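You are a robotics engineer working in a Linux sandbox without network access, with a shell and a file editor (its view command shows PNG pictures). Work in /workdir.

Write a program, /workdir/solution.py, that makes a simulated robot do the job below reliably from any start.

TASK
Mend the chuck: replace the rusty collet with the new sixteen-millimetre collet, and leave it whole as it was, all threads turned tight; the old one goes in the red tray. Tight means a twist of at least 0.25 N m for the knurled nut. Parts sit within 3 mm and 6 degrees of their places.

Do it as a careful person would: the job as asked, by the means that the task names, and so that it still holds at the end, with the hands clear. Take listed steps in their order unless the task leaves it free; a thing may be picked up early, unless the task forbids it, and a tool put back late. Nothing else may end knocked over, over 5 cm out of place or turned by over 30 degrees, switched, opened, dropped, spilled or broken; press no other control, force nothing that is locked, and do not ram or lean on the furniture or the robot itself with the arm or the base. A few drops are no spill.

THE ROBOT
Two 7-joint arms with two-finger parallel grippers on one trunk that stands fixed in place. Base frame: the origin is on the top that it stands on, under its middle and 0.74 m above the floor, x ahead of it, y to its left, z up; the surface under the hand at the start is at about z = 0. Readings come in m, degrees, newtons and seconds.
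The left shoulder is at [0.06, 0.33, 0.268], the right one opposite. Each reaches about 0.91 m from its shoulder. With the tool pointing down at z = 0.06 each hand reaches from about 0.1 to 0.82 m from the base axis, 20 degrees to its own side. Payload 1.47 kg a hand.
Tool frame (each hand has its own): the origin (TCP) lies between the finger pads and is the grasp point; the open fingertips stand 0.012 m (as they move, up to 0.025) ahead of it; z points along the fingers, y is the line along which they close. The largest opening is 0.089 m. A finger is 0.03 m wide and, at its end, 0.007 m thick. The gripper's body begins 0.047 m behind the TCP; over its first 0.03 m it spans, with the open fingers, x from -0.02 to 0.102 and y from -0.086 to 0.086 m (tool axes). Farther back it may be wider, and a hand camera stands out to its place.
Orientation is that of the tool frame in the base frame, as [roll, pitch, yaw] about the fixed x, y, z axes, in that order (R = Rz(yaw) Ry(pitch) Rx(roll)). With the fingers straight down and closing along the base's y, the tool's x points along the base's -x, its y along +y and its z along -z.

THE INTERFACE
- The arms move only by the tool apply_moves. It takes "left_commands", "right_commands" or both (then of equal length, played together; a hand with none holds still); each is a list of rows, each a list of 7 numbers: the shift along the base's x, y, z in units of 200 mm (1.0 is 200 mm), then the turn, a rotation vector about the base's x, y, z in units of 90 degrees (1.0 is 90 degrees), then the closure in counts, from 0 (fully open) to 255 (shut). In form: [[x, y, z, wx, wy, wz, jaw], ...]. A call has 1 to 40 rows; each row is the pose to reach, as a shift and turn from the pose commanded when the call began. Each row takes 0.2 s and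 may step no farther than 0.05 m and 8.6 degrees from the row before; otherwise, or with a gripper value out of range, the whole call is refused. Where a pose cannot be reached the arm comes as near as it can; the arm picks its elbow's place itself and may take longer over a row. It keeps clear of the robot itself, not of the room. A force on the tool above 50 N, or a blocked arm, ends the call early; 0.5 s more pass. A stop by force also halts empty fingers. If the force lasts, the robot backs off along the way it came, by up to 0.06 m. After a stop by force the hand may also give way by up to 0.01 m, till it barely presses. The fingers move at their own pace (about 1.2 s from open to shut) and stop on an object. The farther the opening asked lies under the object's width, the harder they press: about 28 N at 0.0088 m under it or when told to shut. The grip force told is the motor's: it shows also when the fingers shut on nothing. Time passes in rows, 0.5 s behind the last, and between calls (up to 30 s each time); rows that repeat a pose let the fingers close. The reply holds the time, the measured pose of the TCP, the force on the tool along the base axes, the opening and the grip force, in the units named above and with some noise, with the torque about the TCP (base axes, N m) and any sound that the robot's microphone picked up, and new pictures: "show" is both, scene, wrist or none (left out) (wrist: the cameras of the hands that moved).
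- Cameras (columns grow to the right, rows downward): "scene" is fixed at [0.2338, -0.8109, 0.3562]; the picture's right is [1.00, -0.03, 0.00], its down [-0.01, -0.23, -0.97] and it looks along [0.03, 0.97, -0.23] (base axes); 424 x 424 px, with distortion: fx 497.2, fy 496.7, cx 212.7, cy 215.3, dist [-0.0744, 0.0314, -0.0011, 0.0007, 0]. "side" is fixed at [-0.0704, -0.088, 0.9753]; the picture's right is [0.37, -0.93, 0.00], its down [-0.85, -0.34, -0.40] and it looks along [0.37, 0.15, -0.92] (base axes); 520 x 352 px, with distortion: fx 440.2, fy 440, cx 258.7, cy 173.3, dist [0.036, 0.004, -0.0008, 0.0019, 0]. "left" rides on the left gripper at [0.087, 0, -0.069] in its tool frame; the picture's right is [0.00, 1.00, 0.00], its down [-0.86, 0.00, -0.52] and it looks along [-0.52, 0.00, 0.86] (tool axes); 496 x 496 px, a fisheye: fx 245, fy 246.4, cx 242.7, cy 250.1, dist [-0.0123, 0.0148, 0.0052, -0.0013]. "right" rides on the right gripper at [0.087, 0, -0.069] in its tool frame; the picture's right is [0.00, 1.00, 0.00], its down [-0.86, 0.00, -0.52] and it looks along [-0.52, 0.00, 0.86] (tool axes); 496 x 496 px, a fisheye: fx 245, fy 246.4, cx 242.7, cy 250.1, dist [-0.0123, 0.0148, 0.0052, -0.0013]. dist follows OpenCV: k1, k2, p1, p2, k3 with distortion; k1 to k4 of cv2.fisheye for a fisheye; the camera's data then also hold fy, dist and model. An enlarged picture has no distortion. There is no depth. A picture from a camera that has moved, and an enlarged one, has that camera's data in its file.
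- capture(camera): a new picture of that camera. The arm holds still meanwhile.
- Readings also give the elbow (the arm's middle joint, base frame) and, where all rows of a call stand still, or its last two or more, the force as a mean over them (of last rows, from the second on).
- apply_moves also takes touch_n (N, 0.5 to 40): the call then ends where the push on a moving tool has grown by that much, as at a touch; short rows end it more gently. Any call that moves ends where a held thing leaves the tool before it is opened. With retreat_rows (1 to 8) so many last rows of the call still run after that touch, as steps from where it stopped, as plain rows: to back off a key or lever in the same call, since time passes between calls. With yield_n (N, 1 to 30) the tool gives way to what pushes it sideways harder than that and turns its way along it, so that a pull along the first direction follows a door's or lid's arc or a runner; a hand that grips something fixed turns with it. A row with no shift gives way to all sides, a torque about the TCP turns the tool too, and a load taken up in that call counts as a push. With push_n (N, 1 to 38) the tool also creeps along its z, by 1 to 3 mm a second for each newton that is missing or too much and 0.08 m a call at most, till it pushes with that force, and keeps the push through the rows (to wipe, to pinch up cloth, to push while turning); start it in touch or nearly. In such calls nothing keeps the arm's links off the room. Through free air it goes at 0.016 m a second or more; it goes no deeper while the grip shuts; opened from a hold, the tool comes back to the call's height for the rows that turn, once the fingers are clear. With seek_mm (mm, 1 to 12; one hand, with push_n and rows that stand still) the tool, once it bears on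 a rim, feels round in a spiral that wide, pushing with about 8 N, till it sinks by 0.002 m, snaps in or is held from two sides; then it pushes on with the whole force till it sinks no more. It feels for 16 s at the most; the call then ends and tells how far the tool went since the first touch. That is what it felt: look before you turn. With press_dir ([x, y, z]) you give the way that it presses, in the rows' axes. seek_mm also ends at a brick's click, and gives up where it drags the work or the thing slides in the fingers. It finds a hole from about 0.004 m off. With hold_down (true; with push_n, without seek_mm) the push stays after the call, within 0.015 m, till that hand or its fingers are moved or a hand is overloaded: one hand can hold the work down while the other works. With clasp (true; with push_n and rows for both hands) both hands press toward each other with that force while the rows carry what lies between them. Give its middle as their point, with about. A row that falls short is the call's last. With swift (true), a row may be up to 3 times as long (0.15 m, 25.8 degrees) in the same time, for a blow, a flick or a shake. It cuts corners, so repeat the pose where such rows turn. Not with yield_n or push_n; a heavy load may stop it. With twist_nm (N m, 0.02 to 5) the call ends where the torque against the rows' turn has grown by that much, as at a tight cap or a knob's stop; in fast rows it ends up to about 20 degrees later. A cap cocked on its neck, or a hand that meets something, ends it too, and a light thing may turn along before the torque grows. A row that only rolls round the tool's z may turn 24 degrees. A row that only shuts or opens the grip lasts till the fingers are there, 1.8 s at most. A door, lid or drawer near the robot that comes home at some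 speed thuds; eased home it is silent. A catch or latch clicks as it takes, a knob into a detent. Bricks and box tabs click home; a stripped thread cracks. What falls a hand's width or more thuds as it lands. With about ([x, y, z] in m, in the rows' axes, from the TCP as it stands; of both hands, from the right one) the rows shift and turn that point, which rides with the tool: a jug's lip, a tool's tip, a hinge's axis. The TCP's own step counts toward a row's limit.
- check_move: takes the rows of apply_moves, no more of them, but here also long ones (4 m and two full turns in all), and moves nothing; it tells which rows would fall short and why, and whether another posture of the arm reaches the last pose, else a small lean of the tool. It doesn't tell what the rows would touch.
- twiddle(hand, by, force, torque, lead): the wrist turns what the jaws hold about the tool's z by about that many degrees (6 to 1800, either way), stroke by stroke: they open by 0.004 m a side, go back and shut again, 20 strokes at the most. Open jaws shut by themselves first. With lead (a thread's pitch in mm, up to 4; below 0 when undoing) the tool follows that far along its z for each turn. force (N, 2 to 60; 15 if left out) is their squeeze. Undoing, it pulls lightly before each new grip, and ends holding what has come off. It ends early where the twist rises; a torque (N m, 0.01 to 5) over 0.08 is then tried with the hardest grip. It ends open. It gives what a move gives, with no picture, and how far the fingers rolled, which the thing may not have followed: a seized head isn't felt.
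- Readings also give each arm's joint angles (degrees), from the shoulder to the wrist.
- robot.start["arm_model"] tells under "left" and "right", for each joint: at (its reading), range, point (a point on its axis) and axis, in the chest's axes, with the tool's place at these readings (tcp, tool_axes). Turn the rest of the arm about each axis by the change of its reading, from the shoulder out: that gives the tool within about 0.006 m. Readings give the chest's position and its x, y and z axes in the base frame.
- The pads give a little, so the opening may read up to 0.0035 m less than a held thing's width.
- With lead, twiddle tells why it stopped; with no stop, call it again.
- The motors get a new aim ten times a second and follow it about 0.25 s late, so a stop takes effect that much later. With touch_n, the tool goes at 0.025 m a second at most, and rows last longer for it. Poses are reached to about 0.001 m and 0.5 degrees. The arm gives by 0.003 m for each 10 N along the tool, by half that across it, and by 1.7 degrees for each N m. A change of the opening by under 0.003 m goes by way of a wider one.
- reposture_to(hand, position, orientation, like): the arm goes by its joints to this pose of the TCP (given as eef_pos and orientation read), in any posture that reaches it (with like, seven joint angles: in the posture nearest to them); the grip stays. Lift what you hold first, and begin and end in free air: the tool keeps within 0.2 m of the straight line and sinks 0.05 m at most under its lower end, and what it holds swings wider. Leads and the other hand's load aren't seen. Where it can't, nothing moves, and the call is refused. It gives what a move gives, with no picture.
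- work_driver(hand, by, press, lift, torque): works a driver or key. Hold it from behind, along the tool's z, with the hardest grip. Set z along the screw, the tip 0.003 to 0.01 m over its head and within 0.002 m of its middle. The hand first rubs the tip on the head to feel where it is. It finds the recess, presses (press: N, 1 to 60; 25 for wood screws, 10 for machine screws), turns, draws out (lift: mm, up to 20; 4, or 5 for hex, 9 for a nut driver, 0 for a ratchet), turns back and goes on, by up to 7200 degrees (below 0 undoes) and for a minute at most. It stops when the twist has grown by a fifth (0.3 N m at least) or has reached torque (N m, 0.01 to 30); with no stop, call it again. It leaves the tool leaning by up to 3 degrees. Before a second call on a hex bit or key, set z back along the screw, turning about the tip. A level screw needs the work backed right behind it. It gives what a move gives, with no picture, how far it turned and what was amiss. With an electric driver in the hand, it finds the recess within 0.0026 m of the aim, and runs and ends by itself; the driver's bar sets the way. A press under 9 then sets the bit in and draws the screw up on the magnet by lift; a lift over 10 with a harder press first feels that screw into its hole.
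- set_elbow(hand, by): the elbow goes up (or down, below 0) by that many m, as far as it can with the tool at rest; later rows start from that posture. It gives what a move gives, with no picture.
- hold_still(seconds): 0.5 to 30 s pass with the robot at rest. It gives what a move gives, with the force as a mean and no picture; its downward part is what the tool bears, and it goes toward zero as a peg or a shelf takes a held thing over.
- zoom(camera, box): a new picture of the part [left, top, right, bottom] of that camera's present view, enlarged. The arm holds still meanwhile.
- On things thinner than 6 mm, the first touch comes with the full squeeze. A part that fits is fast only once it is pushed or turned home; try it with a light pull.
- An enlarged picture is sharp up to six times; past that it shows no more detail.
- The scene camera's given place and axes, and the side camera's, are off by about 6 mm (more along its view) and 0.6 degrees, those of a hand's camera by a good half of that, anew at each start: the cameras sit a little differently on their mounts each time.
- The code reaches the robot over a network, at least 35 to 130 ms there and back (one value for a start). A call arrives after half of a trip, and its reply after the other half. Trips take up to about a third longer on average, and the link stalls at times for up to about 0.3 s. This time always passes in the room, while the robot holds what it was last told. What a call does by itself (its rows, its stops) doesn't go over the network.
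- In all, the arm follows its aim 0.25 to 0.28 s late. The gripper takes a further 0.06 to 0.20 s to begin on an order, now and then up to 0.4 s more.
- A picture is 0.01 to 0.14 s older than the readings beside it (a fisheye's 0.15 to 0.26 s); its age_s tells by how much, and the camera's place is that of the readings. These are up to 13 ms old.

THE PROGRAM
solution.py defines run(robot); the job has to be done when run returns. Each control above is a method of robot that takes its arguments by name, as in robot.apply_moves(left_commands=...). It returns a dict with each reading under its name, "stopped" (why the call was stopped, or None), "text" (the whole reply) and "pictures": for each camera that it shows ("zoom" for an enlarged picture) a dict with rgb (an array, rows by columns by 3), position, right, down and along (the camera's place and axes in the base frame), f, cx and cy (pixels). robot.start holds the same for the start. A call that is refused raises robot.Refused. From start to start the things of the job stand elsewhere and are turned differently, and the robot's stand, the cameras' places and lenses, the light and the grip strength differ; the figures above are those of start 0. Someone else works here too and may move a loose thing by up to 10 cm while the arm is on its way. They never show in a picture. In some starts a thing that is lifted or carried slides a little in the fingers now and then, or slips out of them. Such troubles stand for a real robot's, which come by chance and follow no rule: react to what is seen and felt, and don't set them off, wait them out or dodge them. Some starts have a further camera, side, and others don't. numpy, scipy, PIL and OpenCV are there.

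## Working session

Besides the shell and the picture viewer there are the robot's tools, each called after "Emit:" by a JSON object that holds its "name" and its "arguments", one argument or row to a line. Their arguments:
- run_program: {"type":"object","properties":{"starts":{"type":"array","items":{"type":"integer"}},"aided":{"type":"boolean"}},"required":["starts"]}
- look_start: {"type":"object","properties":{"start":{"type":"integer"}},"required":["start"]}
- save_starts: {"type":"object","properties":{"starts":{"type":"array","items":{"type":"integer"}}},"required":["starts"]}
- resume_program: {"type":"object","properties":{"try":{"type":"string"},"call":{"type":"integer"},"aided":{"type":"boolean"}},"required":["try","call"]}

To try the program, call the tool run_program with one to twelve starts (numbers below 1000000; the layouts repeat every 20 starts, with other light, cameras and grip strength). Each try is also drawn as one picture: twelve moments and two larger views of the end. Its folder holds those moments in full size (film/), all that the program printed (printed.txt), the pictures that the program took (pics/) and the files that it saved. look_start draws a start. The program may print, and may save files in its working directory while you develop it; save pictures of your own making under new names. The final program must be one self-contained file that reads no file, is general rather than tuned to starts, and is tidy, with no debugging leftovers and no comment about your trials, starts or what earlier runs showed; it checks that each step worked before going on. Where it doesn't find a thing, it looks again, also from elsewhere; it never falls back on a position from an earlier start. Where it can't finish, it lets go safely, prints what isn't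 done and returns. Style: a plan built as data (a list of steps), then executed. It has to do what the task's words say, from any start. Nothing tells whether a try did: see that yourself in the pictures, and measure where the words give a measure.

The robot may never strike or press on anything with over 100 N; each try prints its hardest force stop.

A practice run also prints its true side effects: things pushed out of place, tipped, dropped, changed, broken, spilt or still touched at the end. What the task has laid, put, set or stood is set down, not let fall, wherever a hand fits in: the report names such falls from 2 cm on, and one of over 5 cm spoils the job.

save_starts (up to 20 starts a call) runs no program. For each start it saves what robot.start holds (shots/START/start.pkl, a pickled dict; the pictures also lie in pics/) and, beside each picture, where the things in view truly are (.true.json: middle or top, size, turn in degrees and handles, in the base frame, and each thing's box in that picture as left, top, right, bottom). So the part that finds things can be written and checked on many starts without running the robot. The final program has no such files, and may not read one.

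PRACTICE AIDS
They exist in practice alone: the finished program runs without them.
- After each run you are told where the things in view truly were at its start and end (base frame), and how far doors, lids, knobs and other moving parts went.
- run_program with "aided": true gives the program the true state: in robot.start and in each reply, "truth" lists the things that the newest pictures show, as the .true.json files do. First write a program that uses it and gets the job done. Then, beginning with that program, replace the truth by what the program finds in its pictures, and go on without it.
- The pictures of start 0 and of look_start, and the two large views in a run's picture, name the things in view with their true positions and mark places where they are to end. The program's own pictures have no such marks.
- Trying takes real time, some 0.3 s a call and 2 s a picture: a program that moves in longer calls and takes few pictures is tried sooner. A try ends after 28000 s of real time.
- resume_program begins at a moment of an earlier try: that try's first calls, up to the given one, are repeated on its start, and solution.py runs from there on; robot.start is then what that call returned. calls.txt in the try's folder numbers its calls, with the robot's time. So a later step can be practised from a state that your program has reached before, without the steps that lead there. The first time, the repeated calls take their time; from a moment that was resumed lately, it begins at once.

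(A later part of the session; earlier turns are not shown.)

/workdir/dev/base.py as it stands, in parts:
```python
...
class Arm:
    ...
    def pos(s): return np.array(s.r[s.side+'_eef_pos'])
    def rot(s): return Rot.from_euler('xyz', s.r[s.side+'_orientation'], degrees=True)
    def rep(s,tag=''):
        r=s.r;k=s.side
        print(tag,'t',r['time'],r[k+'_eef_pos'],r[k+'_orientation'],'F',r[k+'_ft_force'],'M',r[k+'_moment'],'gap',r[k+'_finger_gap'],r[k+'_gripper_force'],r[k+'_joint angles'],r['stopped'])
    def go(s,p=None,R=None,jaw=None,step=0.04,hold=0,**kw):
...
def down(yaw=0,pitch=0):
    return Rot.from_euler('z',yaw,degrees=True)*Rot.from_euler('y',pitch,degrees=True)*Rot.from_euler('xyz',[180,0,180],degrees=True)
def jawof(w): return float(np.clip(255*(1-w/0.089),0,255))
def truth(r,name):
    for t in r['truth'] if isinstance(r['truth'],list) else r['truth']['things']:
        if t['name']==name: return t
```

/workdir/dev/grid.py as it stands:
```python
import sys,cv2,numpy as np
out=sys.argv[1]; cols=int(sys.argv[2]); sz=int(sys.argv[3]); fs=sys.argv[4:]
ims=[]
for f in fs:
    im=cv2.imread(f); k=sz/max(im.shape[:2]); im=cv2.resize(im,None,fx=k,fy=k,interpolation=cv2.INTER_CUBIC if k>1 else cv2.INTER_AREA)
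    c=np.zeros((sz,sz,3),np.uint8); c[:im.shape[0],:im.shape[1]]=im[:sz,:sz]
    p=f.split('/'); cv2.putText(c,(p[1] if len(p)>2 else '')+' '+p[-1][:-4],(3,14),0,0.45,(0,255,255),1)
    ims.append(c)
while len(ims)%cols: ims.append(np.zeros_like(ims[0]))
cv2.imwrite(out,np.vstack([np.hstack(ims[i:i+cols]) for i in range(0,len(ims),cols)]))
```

Emit:
{"name": "resume_program", "arguments": {
  "try": "005_start0",
  "call": 20,
  "aided": true
}}

```text
start 0: the program ran to its end; ended at 230 s after 29 calls; force stops 0; side effects: none; picture: runs/006_start0/film.png
truly, at the start (base frame, m): sixteen-millimetre collet middle [0.418, -0.244, 0.021], turned -34.0 degrees; knurled nut middle [0.305, -0.11, 0.083], turned -90.0 degrees; rusty collet middle [0.305, -0.11, 0.072], turned -90.0 degrees; red tray top [0.184, 0.197, 0.004], turned -114.0 degrees; collet leaflet middle [0.536, 0.068, 0.133], turned -106.0 degrees; four-millimetre collet middle [0.29, -0.263, 0.029], turned -115.0 degrees; ten-millimetre collet middle [0.267, -0.312, 0.029], turned -98.0 degrees; collet block middle [0.263, -0.31, 0.01], turned -115.0 degrees; scrap tray middle [0.184, 0.197, 0.016], turned -114.0 degrees
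truly, at the end (base frame, m): sixteen-millimetre collet middle [0.305, -0.11, 0.072], turned -34.0 degrees; knurled nut middle [0.3, 0.02, 0.014], turned -101.0 degrees; rusty collet middle [0.184, 0.197, 0.025], turned -90.0 degrees; red tray top [0.184, 0.197, 0.004], turned -114.0 degrees; four-millimetre collet middle [0.29, -0.263, 0.029], turned -115.0 degrees; ten-millimetre collet middle [0.267, -0.312, 0.029], turned -98.0 degrees; collet block middle [0.263, -0.31, 0.01], turned -115.0 degrees; collet leaflet middle [0.536, 0.068, 0.133], turned -106.0 degrees; scrap tray middle [0.184, 0.197, 0.016], turned -114.0 degrees
0 [66.0, -22.4, -50.7, 142.6, -21.2, 53.9, -149.9] None
go t 216.6 [0.4162, -0.241, 0.069] [179.9, 0.1, -179.7] F [0.1, 0.1, 0.2] M [0.02, 0.0, 0.0] gap 0.0504 0.0 [74.7, -4.5, -61.5, 149.6, -7.2, 32.7, -161.0] None
go t 217.7 [0.4185, -0.2452, 0.0518] [179.9, 0.1, -179.7] F [-0.2, 0.1, -0.6] M [0.02, 0.0, 0.01] gap 0.0504 0.1 [76.1, 2.2, -62.3, 149.9, 4.2, 29.1, -170.1] None
go t 219.1 [0.4186, -0.245, 0.0519] [179.9, 0.1, -179.7] F [1.0, 1.3, 0.6] M [-0.01, 0.01, 0.01] gap 0.0317 27.5 [76.1, 2.2, -62.3, 149.9, 4.1, 29.1, -170.0] None
go t 220.3 [0.418, -0.2477, 0.1483] [179.9, 0.1, -179.8] F [-0.1, 1.3, -1.2] M [0.01, 0.01, -0.01] gap 0.0317 28.3 [68.7, -22.8, -54.5, 144.2, -23.6, 51.8, -148.8] None
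{'name': 'sixteen-millimetre collet', 'centre': [0.417, -0.247, 0.117], 'size': [0.032, 0.032, 0.041], 'yaw': -34.0, 'tilt': 0, 'foot_top_z': [0.096, 0.137]}
go t 222.4 [0.3054, -0.1065, 0.1504] [179.9, 0.1, -179.8] F [-0.2, 0.4, -2.0] M [-0.02, -0.01, 0.03] gap 0.0317 28.1 [76.0, -24.8, -33.4, 150.9, -17.1, 51.3, -124.3] None
go t 223.6 [0.3046, -0.1103, 0.1347] [179.9, 0.1, -179.7] F [0.2, 0.5, -1.2] M [0.02, -0.01, -0.02] gap 0.0317 28.4 [75.7, -23.4, -34.2, 152.8, -17.5, 48.2, -124.7] None
{'name': 'sixteen-millimetre collet', 'centre': [0.304, -0.11, 0.103], 'size': [0.032, 0.032, 0.041], 'yaw': -34.0, 'tilt': 0, 'foot_top_z': [0.083, 0.124]}
go t 228.1 [0.305, -0.1107, 0.1031] [179.8, 0.1, -179.7] F [0.6, 2.8, 0.5] M [0.08, -0.02, 0.0] gap 0.0317 28.4 [76.4, -18.3, -36.2, 155.2, -16.4, 40.7, -126.2] stopped in row 19 (right hand): the force on the tool changed by as much as was asked; the commanded pose now lies on the row's line, as far along as the tool got
{'name': 'sixteen-millimetre collet', 'centre': [0.305, -0.111, 0.072], 'size': [0.032, 0.032, 0.041], 'yaw': -34.0, 'tilt': 0, 'foot_top_z': [0.051, 0.092]}
go t 229.2 [0.3051, -0.1117, 0.1027] [179.8, 0.1, -179.7] F [-0.2, -0.3, 0.5] M [0.02, -0.01, 0.0] gap 0.0501 0.1 [76.2, -18.5, -36.2, 155.3, -16.6, 40.7, -126.2] None
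{'name': 'sixteen-millimetre collet', 'centre': [0.305, -0.11, 0.072], 'size': [0.032, 0.032, 0.041], 'yaw': -34.0, 'tilt': 0, 'foot_top_z': [0.051, 0.092]}
go t 230.2 [0.3048, -0.1107, 0.1612] [179.7, 0.2, -179.7] F [0.7, -0.4, 0.1] M [-0.01, 0.05, -0.02] gap 0.0501 0.0 [74.5, -26.9, -31.9, 150.6, -17.2, 53.5, -124.6] None
{'name': 'sixteen-millimetre collet', 'centre': [0.305, -0.11, 0.072], 'size': [0.032, 0.032, 0.041], 'yaw': -34.0, 'tilt': 0, 'foot_top_z': [0.051, 0.092]}
```

```bash
cd /workdir; cut -c1-330 runs/006_start0/printed.txt;  tail -3 runs/006_start0/calls.txt; python3 dev/grid.py view/a.png 5 390 $(ls runs/006_start0/pics/*.png | grep -v /000_ | tail -15)
```

```text
go t 192.9 [0.3054, -0.11, 0.1137] [-180.0, 0.1, -179.7] F [-1.0, -0.8, 0.6] M [0.02, 0.01, 0.0] gap 0.0504 0.0 [74.4, -19.6, -33.7, 154.3, -15.8, 43.2, -126.3] None
go t 194.1 [0.3047, -0.1097, 0.1028] [-180.0, 0.1, -179.8] F [-0.5, 0.3, 0.0] M [0.01, 0.0, 0.02] gap 0.0504 0.0 [74.8, -17.7, -34.3, 155.1, -15.3, 40.6, -126.8] None
go t 195.4 [0.3046, -0.1097, 0.1029] [179.9, 0.1, -179.8] F [-0.9, -1.1, 1.7] M [0.01, 0.0, -0.02] gap 0.0321 28.2 [74.8, -17.7, -34.3, 155.1, -15.3, 40.7, -126.8] None
go t 196.7 [0.3046, -0.1097, 0.1061] [179.9, 0.1, -179.8] F [-0.4, 0.4, -2.0] M [0.01, -0.02, -0.01] gap 0.0321 27.4 [74.6, -18.3, -34.0, 154.9, -15.4, 41.4, -126.6] None
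{'name': 'rusty collet', 'centre': [0.305, -0.11, 0.075], 'size': [0.032, 0.032, 0.041], 'yaw': -90.0, 'tilt': 0, 'foot_top_z': [0.054, 0.095]}
go t 197.9 [0.305, -0.11, 0.1114] [179.9, 0.1, -179.8] F [-0.1, -0.8, -2.0] M [-0.03, -0.04, 0.0] gap 0.0321 28.1 [74.4, -19.2, -33.7, 154.5, -15.7, 42.6, -126.4] None
{'name': 'rusty collet', 'centre': [0.305, -0.11, 0.08], 'size': [0.032, 0.032, 0.041], 'yaw': -90.0, 'tilt': 0, 'foot_top_z': [0.059, 0.1]}
go t 200.4 [0.3045, -0.1094, 0.1597] [179.9, 0.1, -179.8] F [0.9, 0.3, -2.0] M [0.01, 0.01, 0.03] gap 0.0321 28.2 [73.1, -25.9, -30.3, 150.6, -16.0, 53.2, -125.2] None
{'name': 'rusty collet', 'centre': [0.305, -0.109, 0.128], 'size': [0.032, 0.032, 0.041], 'yaw': -90.0, 'tilt': 0, 'foot_top_z': [0.108, 0.149]}
go t 203.7 [0.1844, 0.1968, 0.1593] [-180.0, 0.1, -179.8] F [-0.3, -0.2, -1.1] M [-0.02, 0.0, 0.0] gap 0.0321 28.0 [91.5, 18.0, -16.3, 106.4, 5.9, 56.4, -107.6] None
go t 206.1 [0.1828, 0.1974, 0.0699] [-180.0, 0.1, -179.8] F [-0.4, 0.6, -1.0] M [0.02, -0.02, -0.02] gap 0.0321 27.5 [91.3, 26.2, -15.6, 110.9, 9.7, 44.2, -109.9] None
go t 208.2 [0.1837, 0.1972, 0.0558] [179.9, 0.1, -179.7] F [-0.1, 0.2, 0.5] M [0.02, -0.01, 0.0] gap 0.0321 27.8 [90.6, 27.6, -14.8, 111.2, 10.0, 42.3, -110.3] stopped in row 8 (right hand): the force on the tool changed by as much as was asked; the commanded pose now lies on the row's line, as far along as the tool got
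go t 209.4 [0.1836, 0.1962, 0.0559] [179.9, 0.1, -179.7] F [0.0, 0.2, 0.2] M [-0.03, -0.01, 0.01] gap 0.0504 0.0 [90.6, 27.5, -14.8, 111.5, 10.0, 42.2, -110.3] None
{'name': 'rusty collet', 'centre': [0.184, 0.197, 0.025], 'size': [0.032, 0.032, 0.041], 'yaw': -90.0, 'tilt': 0, 'foot_top_z': [0.004, 0.045]}
go t 210.6 [0.1855, 0.1971, 0.1604] [179.9, 0.1, -179.7] F [-0.4, 0.3, 0.2] M [0.02, -0.02, 0.02] gap 0.0504 0.0 [90.0, 17.8, -14.8, 106.3, 5.3, 56.4, -107.3] None
go t 213.2 [0.3039, -0.1099, 0.1583] [179.8, 0.0, -179.8] F [0.0, -0.2, -0.2] M [0.02, -0.01, 0.0] gap 0.0504 0.0 [73.3, -26.0, -30.7, 150.8, -16.2, 52.9, -125.1] None
go t 215.0 [0.4198, -0.2438, 0.162] [179.9, 0.0, -179.7] F [0.1, 0.3, 0.2] M [0.01, -0.03, 0.05] gap 0.0504 0.0 [66.0, -22.4, -50.7, 142.6, -21.2, 53.9, -149.9] None
go t 216.6 [0.4162, -0.241, 0.069] [179.9, 0.1, -179.7] F [0.1, 0.1, 0.2] M [0.02, 0.0, 0.0] gap 0.0504 0.0 [74.7, -4.5, -61.5, 149.6, -7.2, 32.7, -161.0] None
go t 217.7 [0.4185, -0.2452, 0.0518] [179.9, 0.1, -179.7] F [-0.2, 0.1, -0.6] M [0.02, 0.0, 0.01] gap 0.0504 0.1 [76.1, 2.2, -62.3, 149.9, 4.2, 29.1, -170.1] None
go t 219.1 [0.4186, -0.245, 0.0519] [179.9, 0.1, -179.7] F [1.0, 1.3, 0.6] M [-0.01, 0.01, 0.01] gap 0.0317 27.5 [76.1, 2.2, -62.3, 149.9, 4.1, 29.1, -170.0] None
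go t 220.3 [0.418, -0.2477, 0.1483] [179.9, 0.1, -179.8] F [-0.1, 1.3, -1.2] M [0.01, 0.01, -0.01] gap 0.0317 28.3 [68.7, -22.8, -54.5, 144.2, -23.6, 51.8, -148.8] None
{'name': 'sixteen-millimetre collet', 'centre': [0.417, -0.247, 0.117], 'size': [0.032, 0.032, 0.041], 'yaw': -34.0, 'tilt': 0, 'foot_top_z': [0.096, 0.137]}
go t 222.4 [0.3054, -0.1065, 0.1504] [179.9, 0.1, -179.8] F [-0.2, 0.4, -2.0] M [-0.02, -0.01, 0.03] gap 0.0317 28.1 [76.0, -24.8, -33.4, 150.9, -17.1, 51.3, -124.3] None
go t 223.6 [0.3046, -0.1103, 0.1347] [179.9, 0.1, -179.7] F [0.2, 0.5, -1.2] M [0.02, -0.01, -0.02] gap 0.0317 28.4 [75.7, -23.4, -34.2, 152.8, -17.5, 48.2, -124.7] None
{'name': 'sixteen-millimetre collet', 'centre': [0.304, -0.11, 0.103], 'size': [0.032, 0.032, 0.041], 'yaw': -34.0, 'tilt': 0, 'foot_top_z': [0.083, 0.124]}
go t 228.1 [0.305, -0.1107, 0.1031] [179.8, 0.1, -179.7] F [0.6, 2.8, 0.5] M [0.08, -0.02, 0.0] gap 0.0317 28.4 [76.4, -18.3, -36.2, 155.2, -16.4, 40.7, -126.2] stopped in row 19 (right hand): the force on the tool changed by as much as was asked; the commanded pose now lies on the row's line, as far along as the tool got
{'name': 'sixteen-millimetre collet', 'centre': [0.305, -0.111, 0.072], 'size': [0.032, 0.032, 0.041], 'yaw': -34.0, 'tilt': 0, 'foot_top_z': [0.051, 0.092]}
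go t 229.2 [0.3051, -0.1117, 0.1027] [179.8, 0.1, -179.7] F [-0.2, -0.3, 0.5] M [0.02, -0.01, 0.0] gap 0.0501 0.1 [76.2, -18.5, -36.2, 155.3, -16.6, 40.7, -126.2] None
{'name': 'sixteen-millimetre collet', 'centre': [0.305, -0.11, 0.072], 'size': [0.032, 0.032, 0.041], 'yaw': -34.0, 'tilt': 0, 'foot_top_z': [0.051, 0.092]}
go t 230.2 [0.3048, -0.1107, 0.1612] [179.7, 0.2, -179.7] F [0.7, -0.4, 0.1] M [-0.01, 0.05, -0.02] gap 0.0501 0.0 [74.5, -26.9, -31.9, 150.6, -17.2, 53.5, -124.6] None
{'name': 'sixteen-millimetre collet', 'centre': [0.305, -0.11, 0.072], 'size': [0.032, 0.032, 0.041], 'yaw': -34.0, 'tilt': 0, 'foot_top_z': [0.051, 0.092]}
47 229.2 s apply_moves
48 230.2 s apply_moves
49 230.3 s zoom
```

View /workdir/view/a.png

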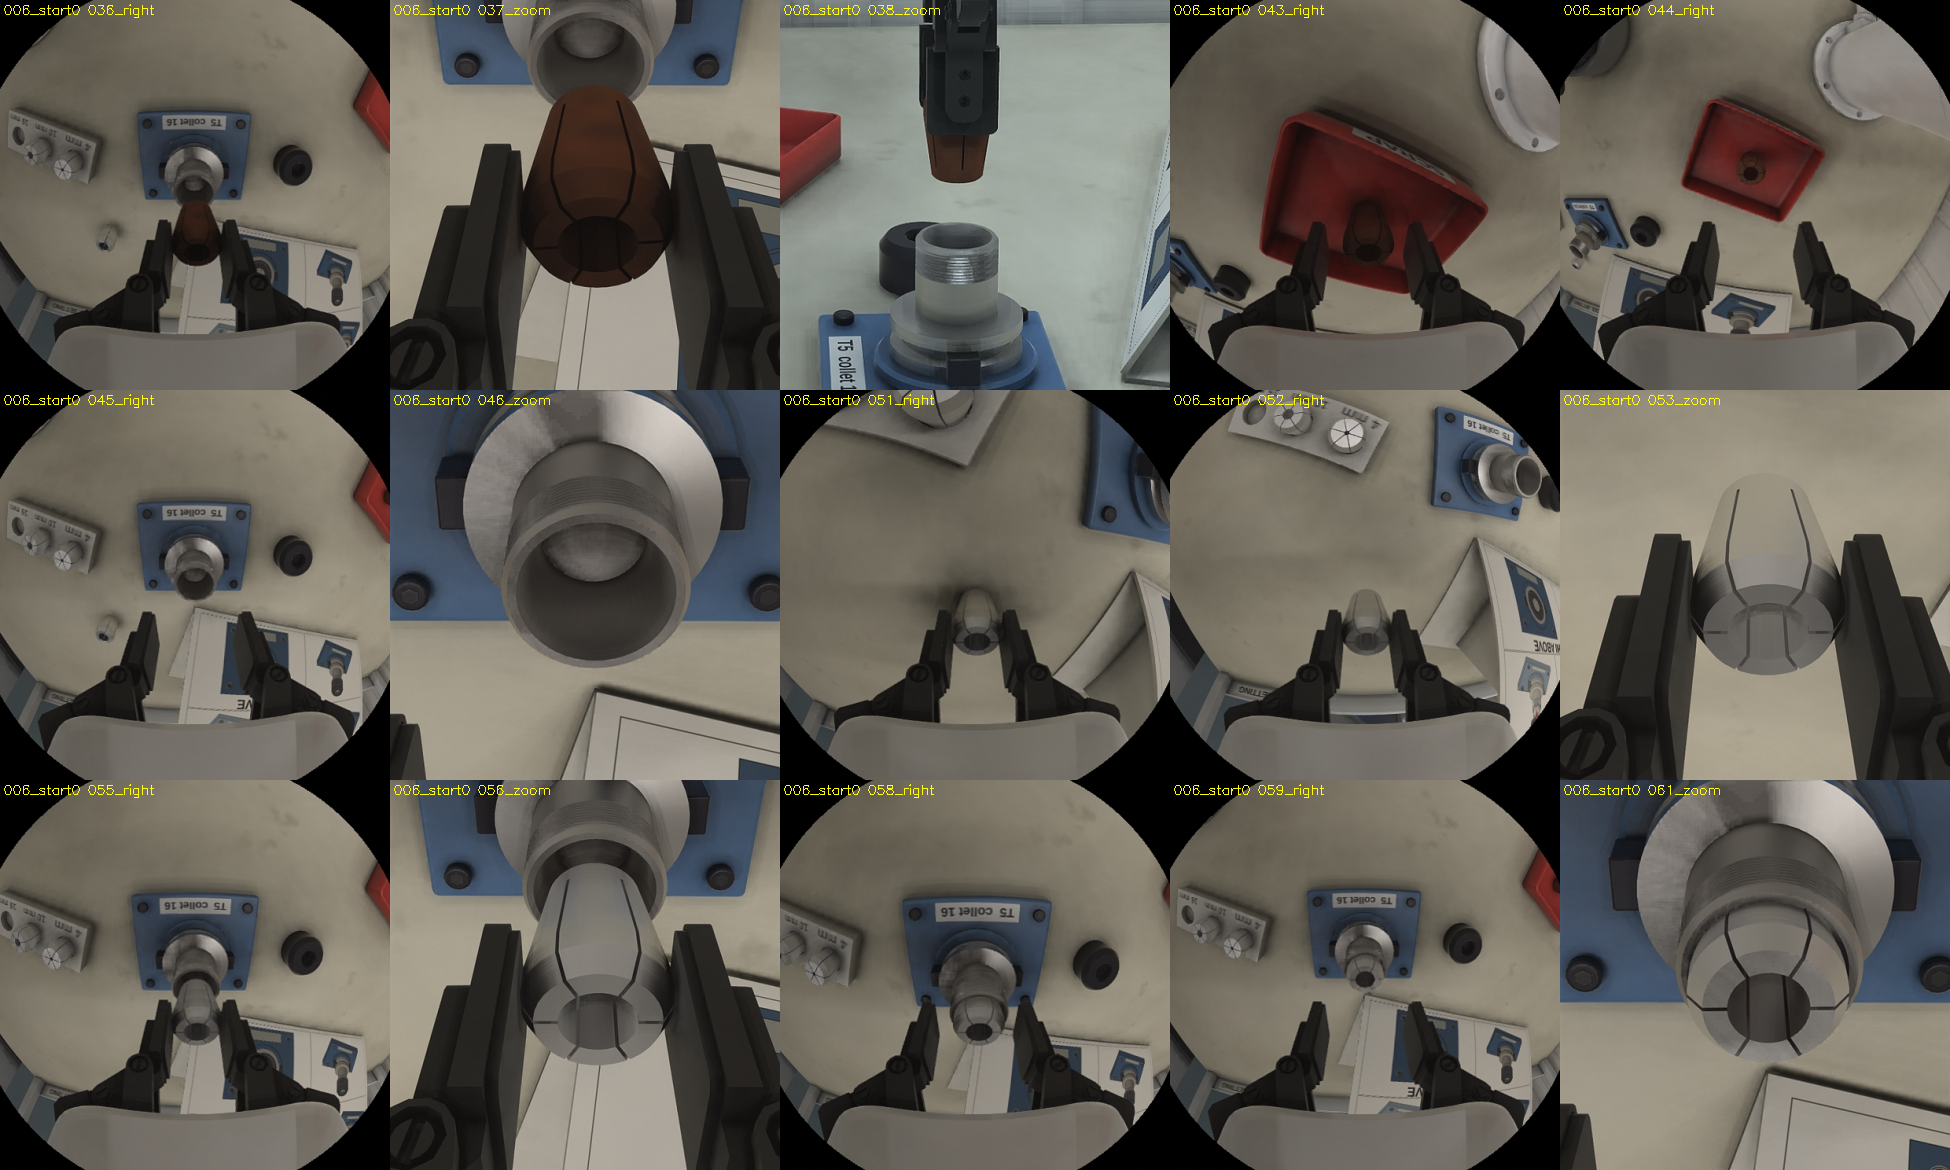

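```bash
cd /workdir; cat dev/base.py > solution.py; cat >> solution.py <<'E'
import time
def extra(r): return [l for l in r['text'].split('\n') if not l.startswith(('left_','right_','chest','time'))]
def run(robot):
    A=Arm(robot,'right'); A.jaw=jawof(0.07)
    A.go([0.30,0.02,0.16])
    A.go([0.30,0.02,0.05],hold=2)
    A.go([0.30,0.02,0.028],hold=2)
    A.go(jaw=255)
    A.go([0.30,0.02,0.14])
    A.go([0.305,-0.11,0.14],hold=2)
    A.go([0.305,-0.11,0.128],hold=2);print(truth(A.r,'knurled nut'))
    A.go([0.305,-0.11,0.095],step=0.002,touch_n=4); print(truth(A.r,'knurled nut'), extra(A.r))
    r=robot.zoom(camera='scene',box=[190,230,310,350]); print(truth(r,'knurled nut'))
    for i in range(4):
        t=time.time()
        A.r=robot.twiddle(hand='right',by=1800,force=30,lead=1.5,torque=0.4); A.rep(); print(extra(A.r), time.time()-t); print(truth(A.r,'knurled nut'))
        r=robot.zoom(camera='scene',box=[190,230,310,350])
        if 'twist' in str(A.r['stopped']) or 'tight' in str(A.r['stopped']): break
E
```

```text
(no output)
```

Emit:
{"name": "resume_program", "arguments": {
  "try": "006_start0",
  "call": 48,
  "aided": true
}}

```text
start 0: the program ran to its end; ended at 322 s after 11 calls; force stops 0; side effects: none; picture: runs/007_start0/film.png
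truly, at the start (base frame, m): sixteen-millimetre collet middle [0.418, -0.244, 0.021], turned -34.0 degrees; knurled nut middle [0.305, -0.11, 0.083], turned -90.0 degrees; rusty collet middle [0.305, -0.11, 0.072], turned -90.0 degrees; red tray top [0.184, 0.197, 0.004], turned -114.0 degrees; collet leaflet middle [0.536, 0.068, 0.133], turned -106.0 degrees; four-millimetre collet middle [0.29, -0.263, 0.029], turned -115.0 degrees; ten-millimetre collet middle [0.267, -0.312, 0.029], turned -98.0 degrees; collet block middle [0.263, -0.31, 0.01], turned -115.0 degrees; scrap tray middle [0.184, 0.197, 0.016], turned -114.0 degrees
truly, at the end (base frame, m): sixteen-millimetre collet middle [0.305, -0.11, 0.072], turned -36.0 degrees; knurled nut middle [0.305, -0.11, 0.082], turned -125.0 degrees; rusty collet middle [0.185, 0.196, 0.025], turned -95.0 degrees; red tray top [0.184, 0.197, 0.004], turned -114.0 degrees; four-millimetre collet middle [0.29, -0.263, 0.029], turned -115.0 degrees; ten-millimetre collet middle [0.267, -0.312, 0.029], turned -98.0 degrees; collet block middle [0.263, -0.31, 0.01], turned -115.0 degrees; collet leaflet middle [0.536, 0.068, 0.133], turned -106.0 degrees; scrap tray middle [0.184, 0.197, 0.016], turned -114.0 degrees
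.1, -29.8, 133.3, -2.7, 50.2, -122.2] None
go t 234.6 [0.3018, 0.0213, 0.0511] [180.0, 0.0, -179.8] F [-0.1, 0.3, -0.1] M [-0.02, 0.0, 0.01] gap 0.0697 0.1 [86.6, 11.8, -30.4, 137.7, 11.1, 32.5, -132.8] None
go t 235.7 [0.3005, 0.02, 0.0272] [180.0, 0.0, -179.8] F [0.4, 0.9, -1.1] M [-0.03, -0.03, 0.05] gap 0.0697 0.1 [84.7, 15.6, -27.8, 138.1, 15.0, 28.8, -135.6] None
go t 237.6 [0.3005, 0.02, 0.0273] [180.0, 0.0, -179.8] F [0.0, -0.6, -0.6] M [0.02, 0.02, 0.0] gap 0.0489 27.3 [84.7, 15.5, -27.8, 138.1, 15.0, 28.8, -135.6] None
go t 238.8 [0.2992, 0.0194, 0.1409] [180.0, 0.0, -179.8] F [0.6, -0.3, -2.0] M [-0.02, 0.0, -0.02] gap 0.0489 28.0 [86.4, -2.1, -30.6, 134.4, -1.5, 47.4, -123.4] None
go t 240.6 [0.3053, -0.108, 0.1398] [180.0, 0.0, -179.8] F [0.1, 0.3, -1.7] M [0.0, 0.02, -0.01] gap 0.0489 27.8 [77.6, -24.0, -35.6, 151.8, -18.2, 49.5, -123.7] None
go t 241.8 [0.3044, -0.1108, 0.1287] [180.0, 0.0, -179.8] F [0.1, -0.4, -1.7] M [0.02, 0.01, 0.0] gap 0.0489 27.0 [77.4, -23.0, -36.2, 153.2, -18.4, 47.1, -124.0] None
{'name': 'knurled nut', 'centre': [0.304, -0.111, 0.115], 'size': [0.05, 0.05, 0.028], 'yaw': -101.0, 'tilt': 0, 'foot_top_z': [0.101, 0.129]}
go t 245.6 [0.3058, -0.1099, 0.1009] [180.0, 0.0, -179.8] F [1.3, -0.6, -0.9] M [0.14, -0.07, 0.0] gap 0.0489 26.5 [78.4, -17.9, -38.2, 154.9, -17.0, 40.5, -125.5] stopped in row 16 (right hand): the force on the tool changed by as much as was asked; the commanded pose now lies on the row's line, as far along as the tool got
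{'name': 'knurled nut', 'centre': [0.305, -0.11, 0.087], 'size': [0.05, 0.05, 0.028], 'yaw': -103.0, 'tilt': 0, 'foot_top_z': [0.073, 0.101]} ["right joints allow a turn about the tool's z of: [320.0, -80.0]", "stopped in row 16 (right hand): the force on the tool changed by as much as was asked; the commanded pose now lies on the row's line, as far along as the tool got"]
{'name': 'knurled nut', 'centre': [0.305, -0.11, 0.087], 'size': [0.05, 0.05, 0.028], 'yaw': -103.0, 'tilt': 0, 'foot_top_z': [0.073, 0.101]}
 t 321.8 [0.3049, -0.1099, 0.0959] [179.8, -0.2, 40.2] F [-0.2, 0.6, -0.3] M [-0.02, -0.02, 0.01] gap 0.0729 0.0 [30.9, -14.2, 11.7, 156.0, 4.3, 37.8, -1.3] the twist at the wrist rose to the torque asked for
['fingers rolled: 1098.0', 'strokes: 8', 'stopped: the twist at the wrist rose to the torque asked for'] 112.22021102905273
{'name': 'knurled nut', 'centre': [0.305, -0.11, 0.082], 'size': [0.05, 0.05, 0.028], 'yaw': -125.0, 'tilt': 0, 'foot_top_z': [0.068, 0.096]}
```

```bash
cd /workdir; cut -c1-430 runs/007_start0/printed.txt;  tail -12 runs/007_start0/calls.txt; python3 dev/grid.py view/a.png 5 390 $(ls runs/007_start0/pics/*.png | grep -v /000_ | tail -5)
```

```text
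go t 232.2 [0.2974, 0.0205, 0.1573] [180.0, 0.0, -179.9] F [0.3, -0.1, 0.8] M [0.02, 0.0, -0.02] gap 0.0697 0.1 [85.9, -4.1, -29.8, 133.3, -2.7, 50.2, -122.2] None
go t 234.6 [0.3018, 0.0213, 0.0511] [180.0, 0.0, -179.8] F [-0.1, 0.3, -0.1] M [-0.02, 0.0, 0.01] gap 0.0697 0.1 [86.6, 11.8, -30.4, 137.7, 11.1, 32.5, -132.8] None
go t 235.7 [0.3005, 0.02, 0.0272] [180.0, 0.0, -179.8] F [0.4, 0.9, -1.1] M [-0.03, -0.03, 0.05] gap 0.0697 0.1 [84.7, 15.6, -27.8, 138.1, 15.0, 28.8, -135.6] None
go t 237.6 [0.3005, 0.02, 0.0273] [180.0, 0.0, -179.8] F [0.0, -0.6, -0.6] M [0.02, 0.02, 0.0] gap 0.0489 27.3 [84.7, 15.5, -27.8, 138.1, 15.0, 28.8, -135.6] None
go t 238.8 [0.2992, 0.0194, 0.1409] [180.0, 0.0, -179.8] F [0.6, -0.3, -2.0] M [-0.02, 0.0, -0.02] gap 0.0489 28.0 [86.4, -2.1, -30.6, 134.4, -1.5, 47.4, -123.4] None
go t 240.6 [0.3053, -0.108, 0.1398] [180.0, 0.0, -179.8] F [0.1, 0.3, -1.7] M [0.0, 0.02, -0.01] gap 0.0489 27.8 [77.6, -24.0, -35.6, 151.8, -18.2, 49.5, -123.7] None
go t 241.8 [0.3044, -0.1108, 0.1287] [180.0, 0.0, -179.8] F [0.1, -0.4, -1.7] M [0.02, 0.01, 0.0] gap 0.0489 27.0 [77.4, -23.0, -36.2, 153.2, -18.4, 47.1, -124.0] None
{'name': 'knurled nut', 'centre': [0.304, -0.111, 0.115], 'size': [0.05, 0.05, 0.028], 'yaw': -101.0, 'tilt': 0, 'foot_top_z': [0.101, 0.129]}
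go t 245.6 [0.3058, -0.1099, 0.1009] [180.0, 0.0, -179.8] F [1.3, -0.6, -0.9] M [0.14, -0.07, 0.0] gap 0.0489 26.5 [78.4, -17.9, -38.2, 154.9, -17.0, 40.5, -125.5] stopped in row 16 (right hand): the force on the tool changed by as much as was asked; the commanded pose now lies on the row's line, as far along as the tool got
{'name': 'knurled nut', 'centre': [0.305, -0.11, 0.087], 'size': [0.05, 0.05, 0.028], 'yaw': -103.0, 'tilt': 0, 'foot_top_z': [0.073, 0.101]} ["right joints allow a turn about the tool's z of: [320.0, -80.0]", "stopped in row 16 (right hand): the force on the tool changed by as much as was asked; the commanded pose now lies on the row's line, as far along as the tool got"]
{'name': 'knurled nut', 'centre': [0.305, -0.11, 0.087], 'size': [0.05, 0.05, 0.028], 'yaw': -103.0, 'tilt': 0, 'foot_top_z': [0.073, 0.101]}
 t 321.8 [0.3049, -0.1099, 0.0959] [179.8, -0.2, 40.2] F [-0.2, 0.6, -0.3] M [-0.02, -0.02, 0.01] gap 0.0729 0.0 [30.9, -14.2, 11.7, 156.0, 4.3, 37.8, -1.3] the twist at the wrist rose to the torque asked for
['fingers rolled: 1098.0', 'strokes: 8', 'stopped: the twist at the wrist rose to the torque asked for'] 112.22021102905273
{'name': 'knurled nut', 'centre': [0.305, -0.11, 0.082], 'size': [0.05, 0.05, 0.028], 'yaw': -125.0, 'tilt': 0, 'foot_top_z': [0.068, 0.096]}
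48 230.0 s apply_moves
49 232.2 s apply_moves
50 234.6 s apply_moves
51 235.7 s apply_moves
52 237.6 s apply_moves
53 238.8 s apply_moves
54 240.6 s apply_moves
55 241.8 s apply_moves
56 245.6 s apply_moves
57 245.6 s zoom
58 321.8 s twiddle
59 321.9 s zoom
```

View /workdir/view/a.png

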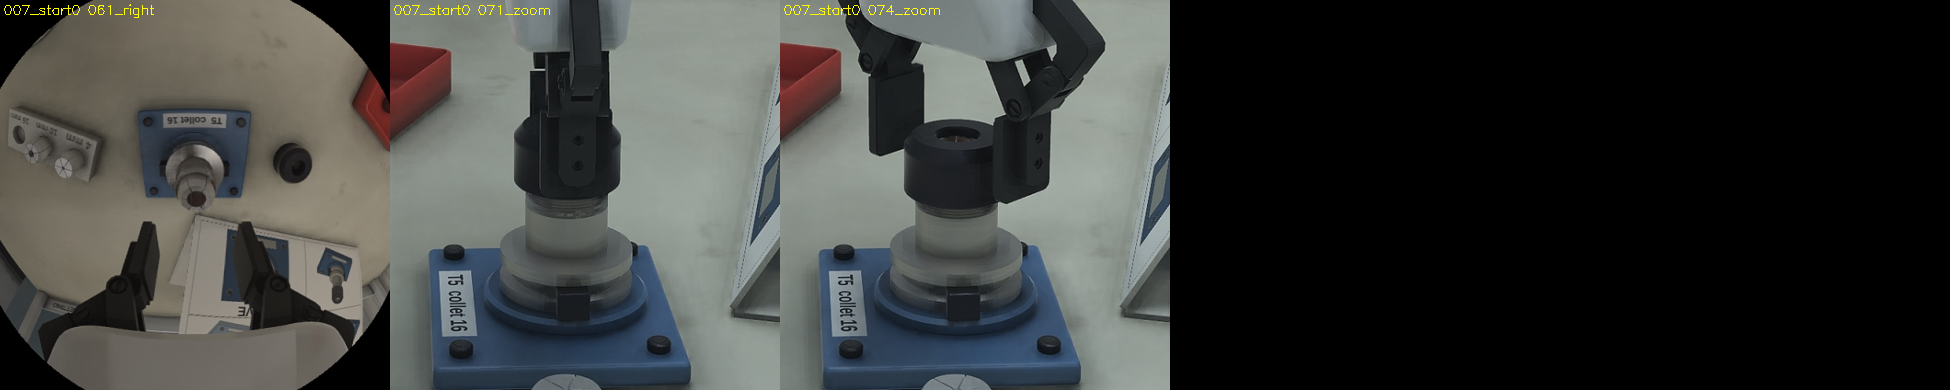

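```bash
cd /workdir; cat dev/base.py > solution.py; cat >> solution.py <<'E'
import time
def chk(A,poses):
    rows=[]
    for p,R in poses:
        rows.append([*map(float,(np.array(p)-A.pos())/0.2),*map(float,(R*A.rot().inv()).as_rotvec(degrees=True)/90),jawof(0.05)])
    try:
        r=A.robot.check_move(**{A.side+'_commands':rows})
        return r['text']
    except A.robot.Refused as e: return 'REF '+str(e)
def run(robot):
    t0=time.time(); print('T0',time.strftime('%X'))
    L=Arm(robot,'left'); A=Arm(robot,'right')
    c=np.array(truth(robot.start,'sixteen-millimetre collet')['centre']); print(c)
    A.go(A.pos()*[1,1,0]+[0,0,0.36]); L.r=A.r
    L.go(L.pos()*[1,1,0]+[0,0,0.36]); L.go([0.3,0.4,0.36]); A.r=L.r
    if A.pos()[1]<-0.6: A.go([0.35,-0.6,0.36])
    A.go([0.36,-0.3,0.3])
    first=True
    for yaw in range(-135,181,45):
        t=chk(A,[([0.36,-0.3,0.3],down(yaw/2)),([0.3,c[1],0.2],down(yaw)),([c[0],c[1],0.2],down(yaw)),([c[0],c[1],0.05],down(yaw))])
        print('R',yaw,t)
    A.go([0.3,-0.6,0.36]); L.r=A.r
    L.go([0.36,0.0,0.36]); L.go([0.3,0.0,0.25])
    for yaw in range(-135,181,45):
        t=chk(L,[([0.3,0,0.25],down(yaw/2)),([0.3,c[1],0.2],down(yaw)),([c[0],c[1],0.2],down(yaw)),([c[0],c[1],0.05],down(yaw))])
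        print('L',yaw,t)
    print('T1',time.strftime('%X'))
E
```

```text
(no output)
```

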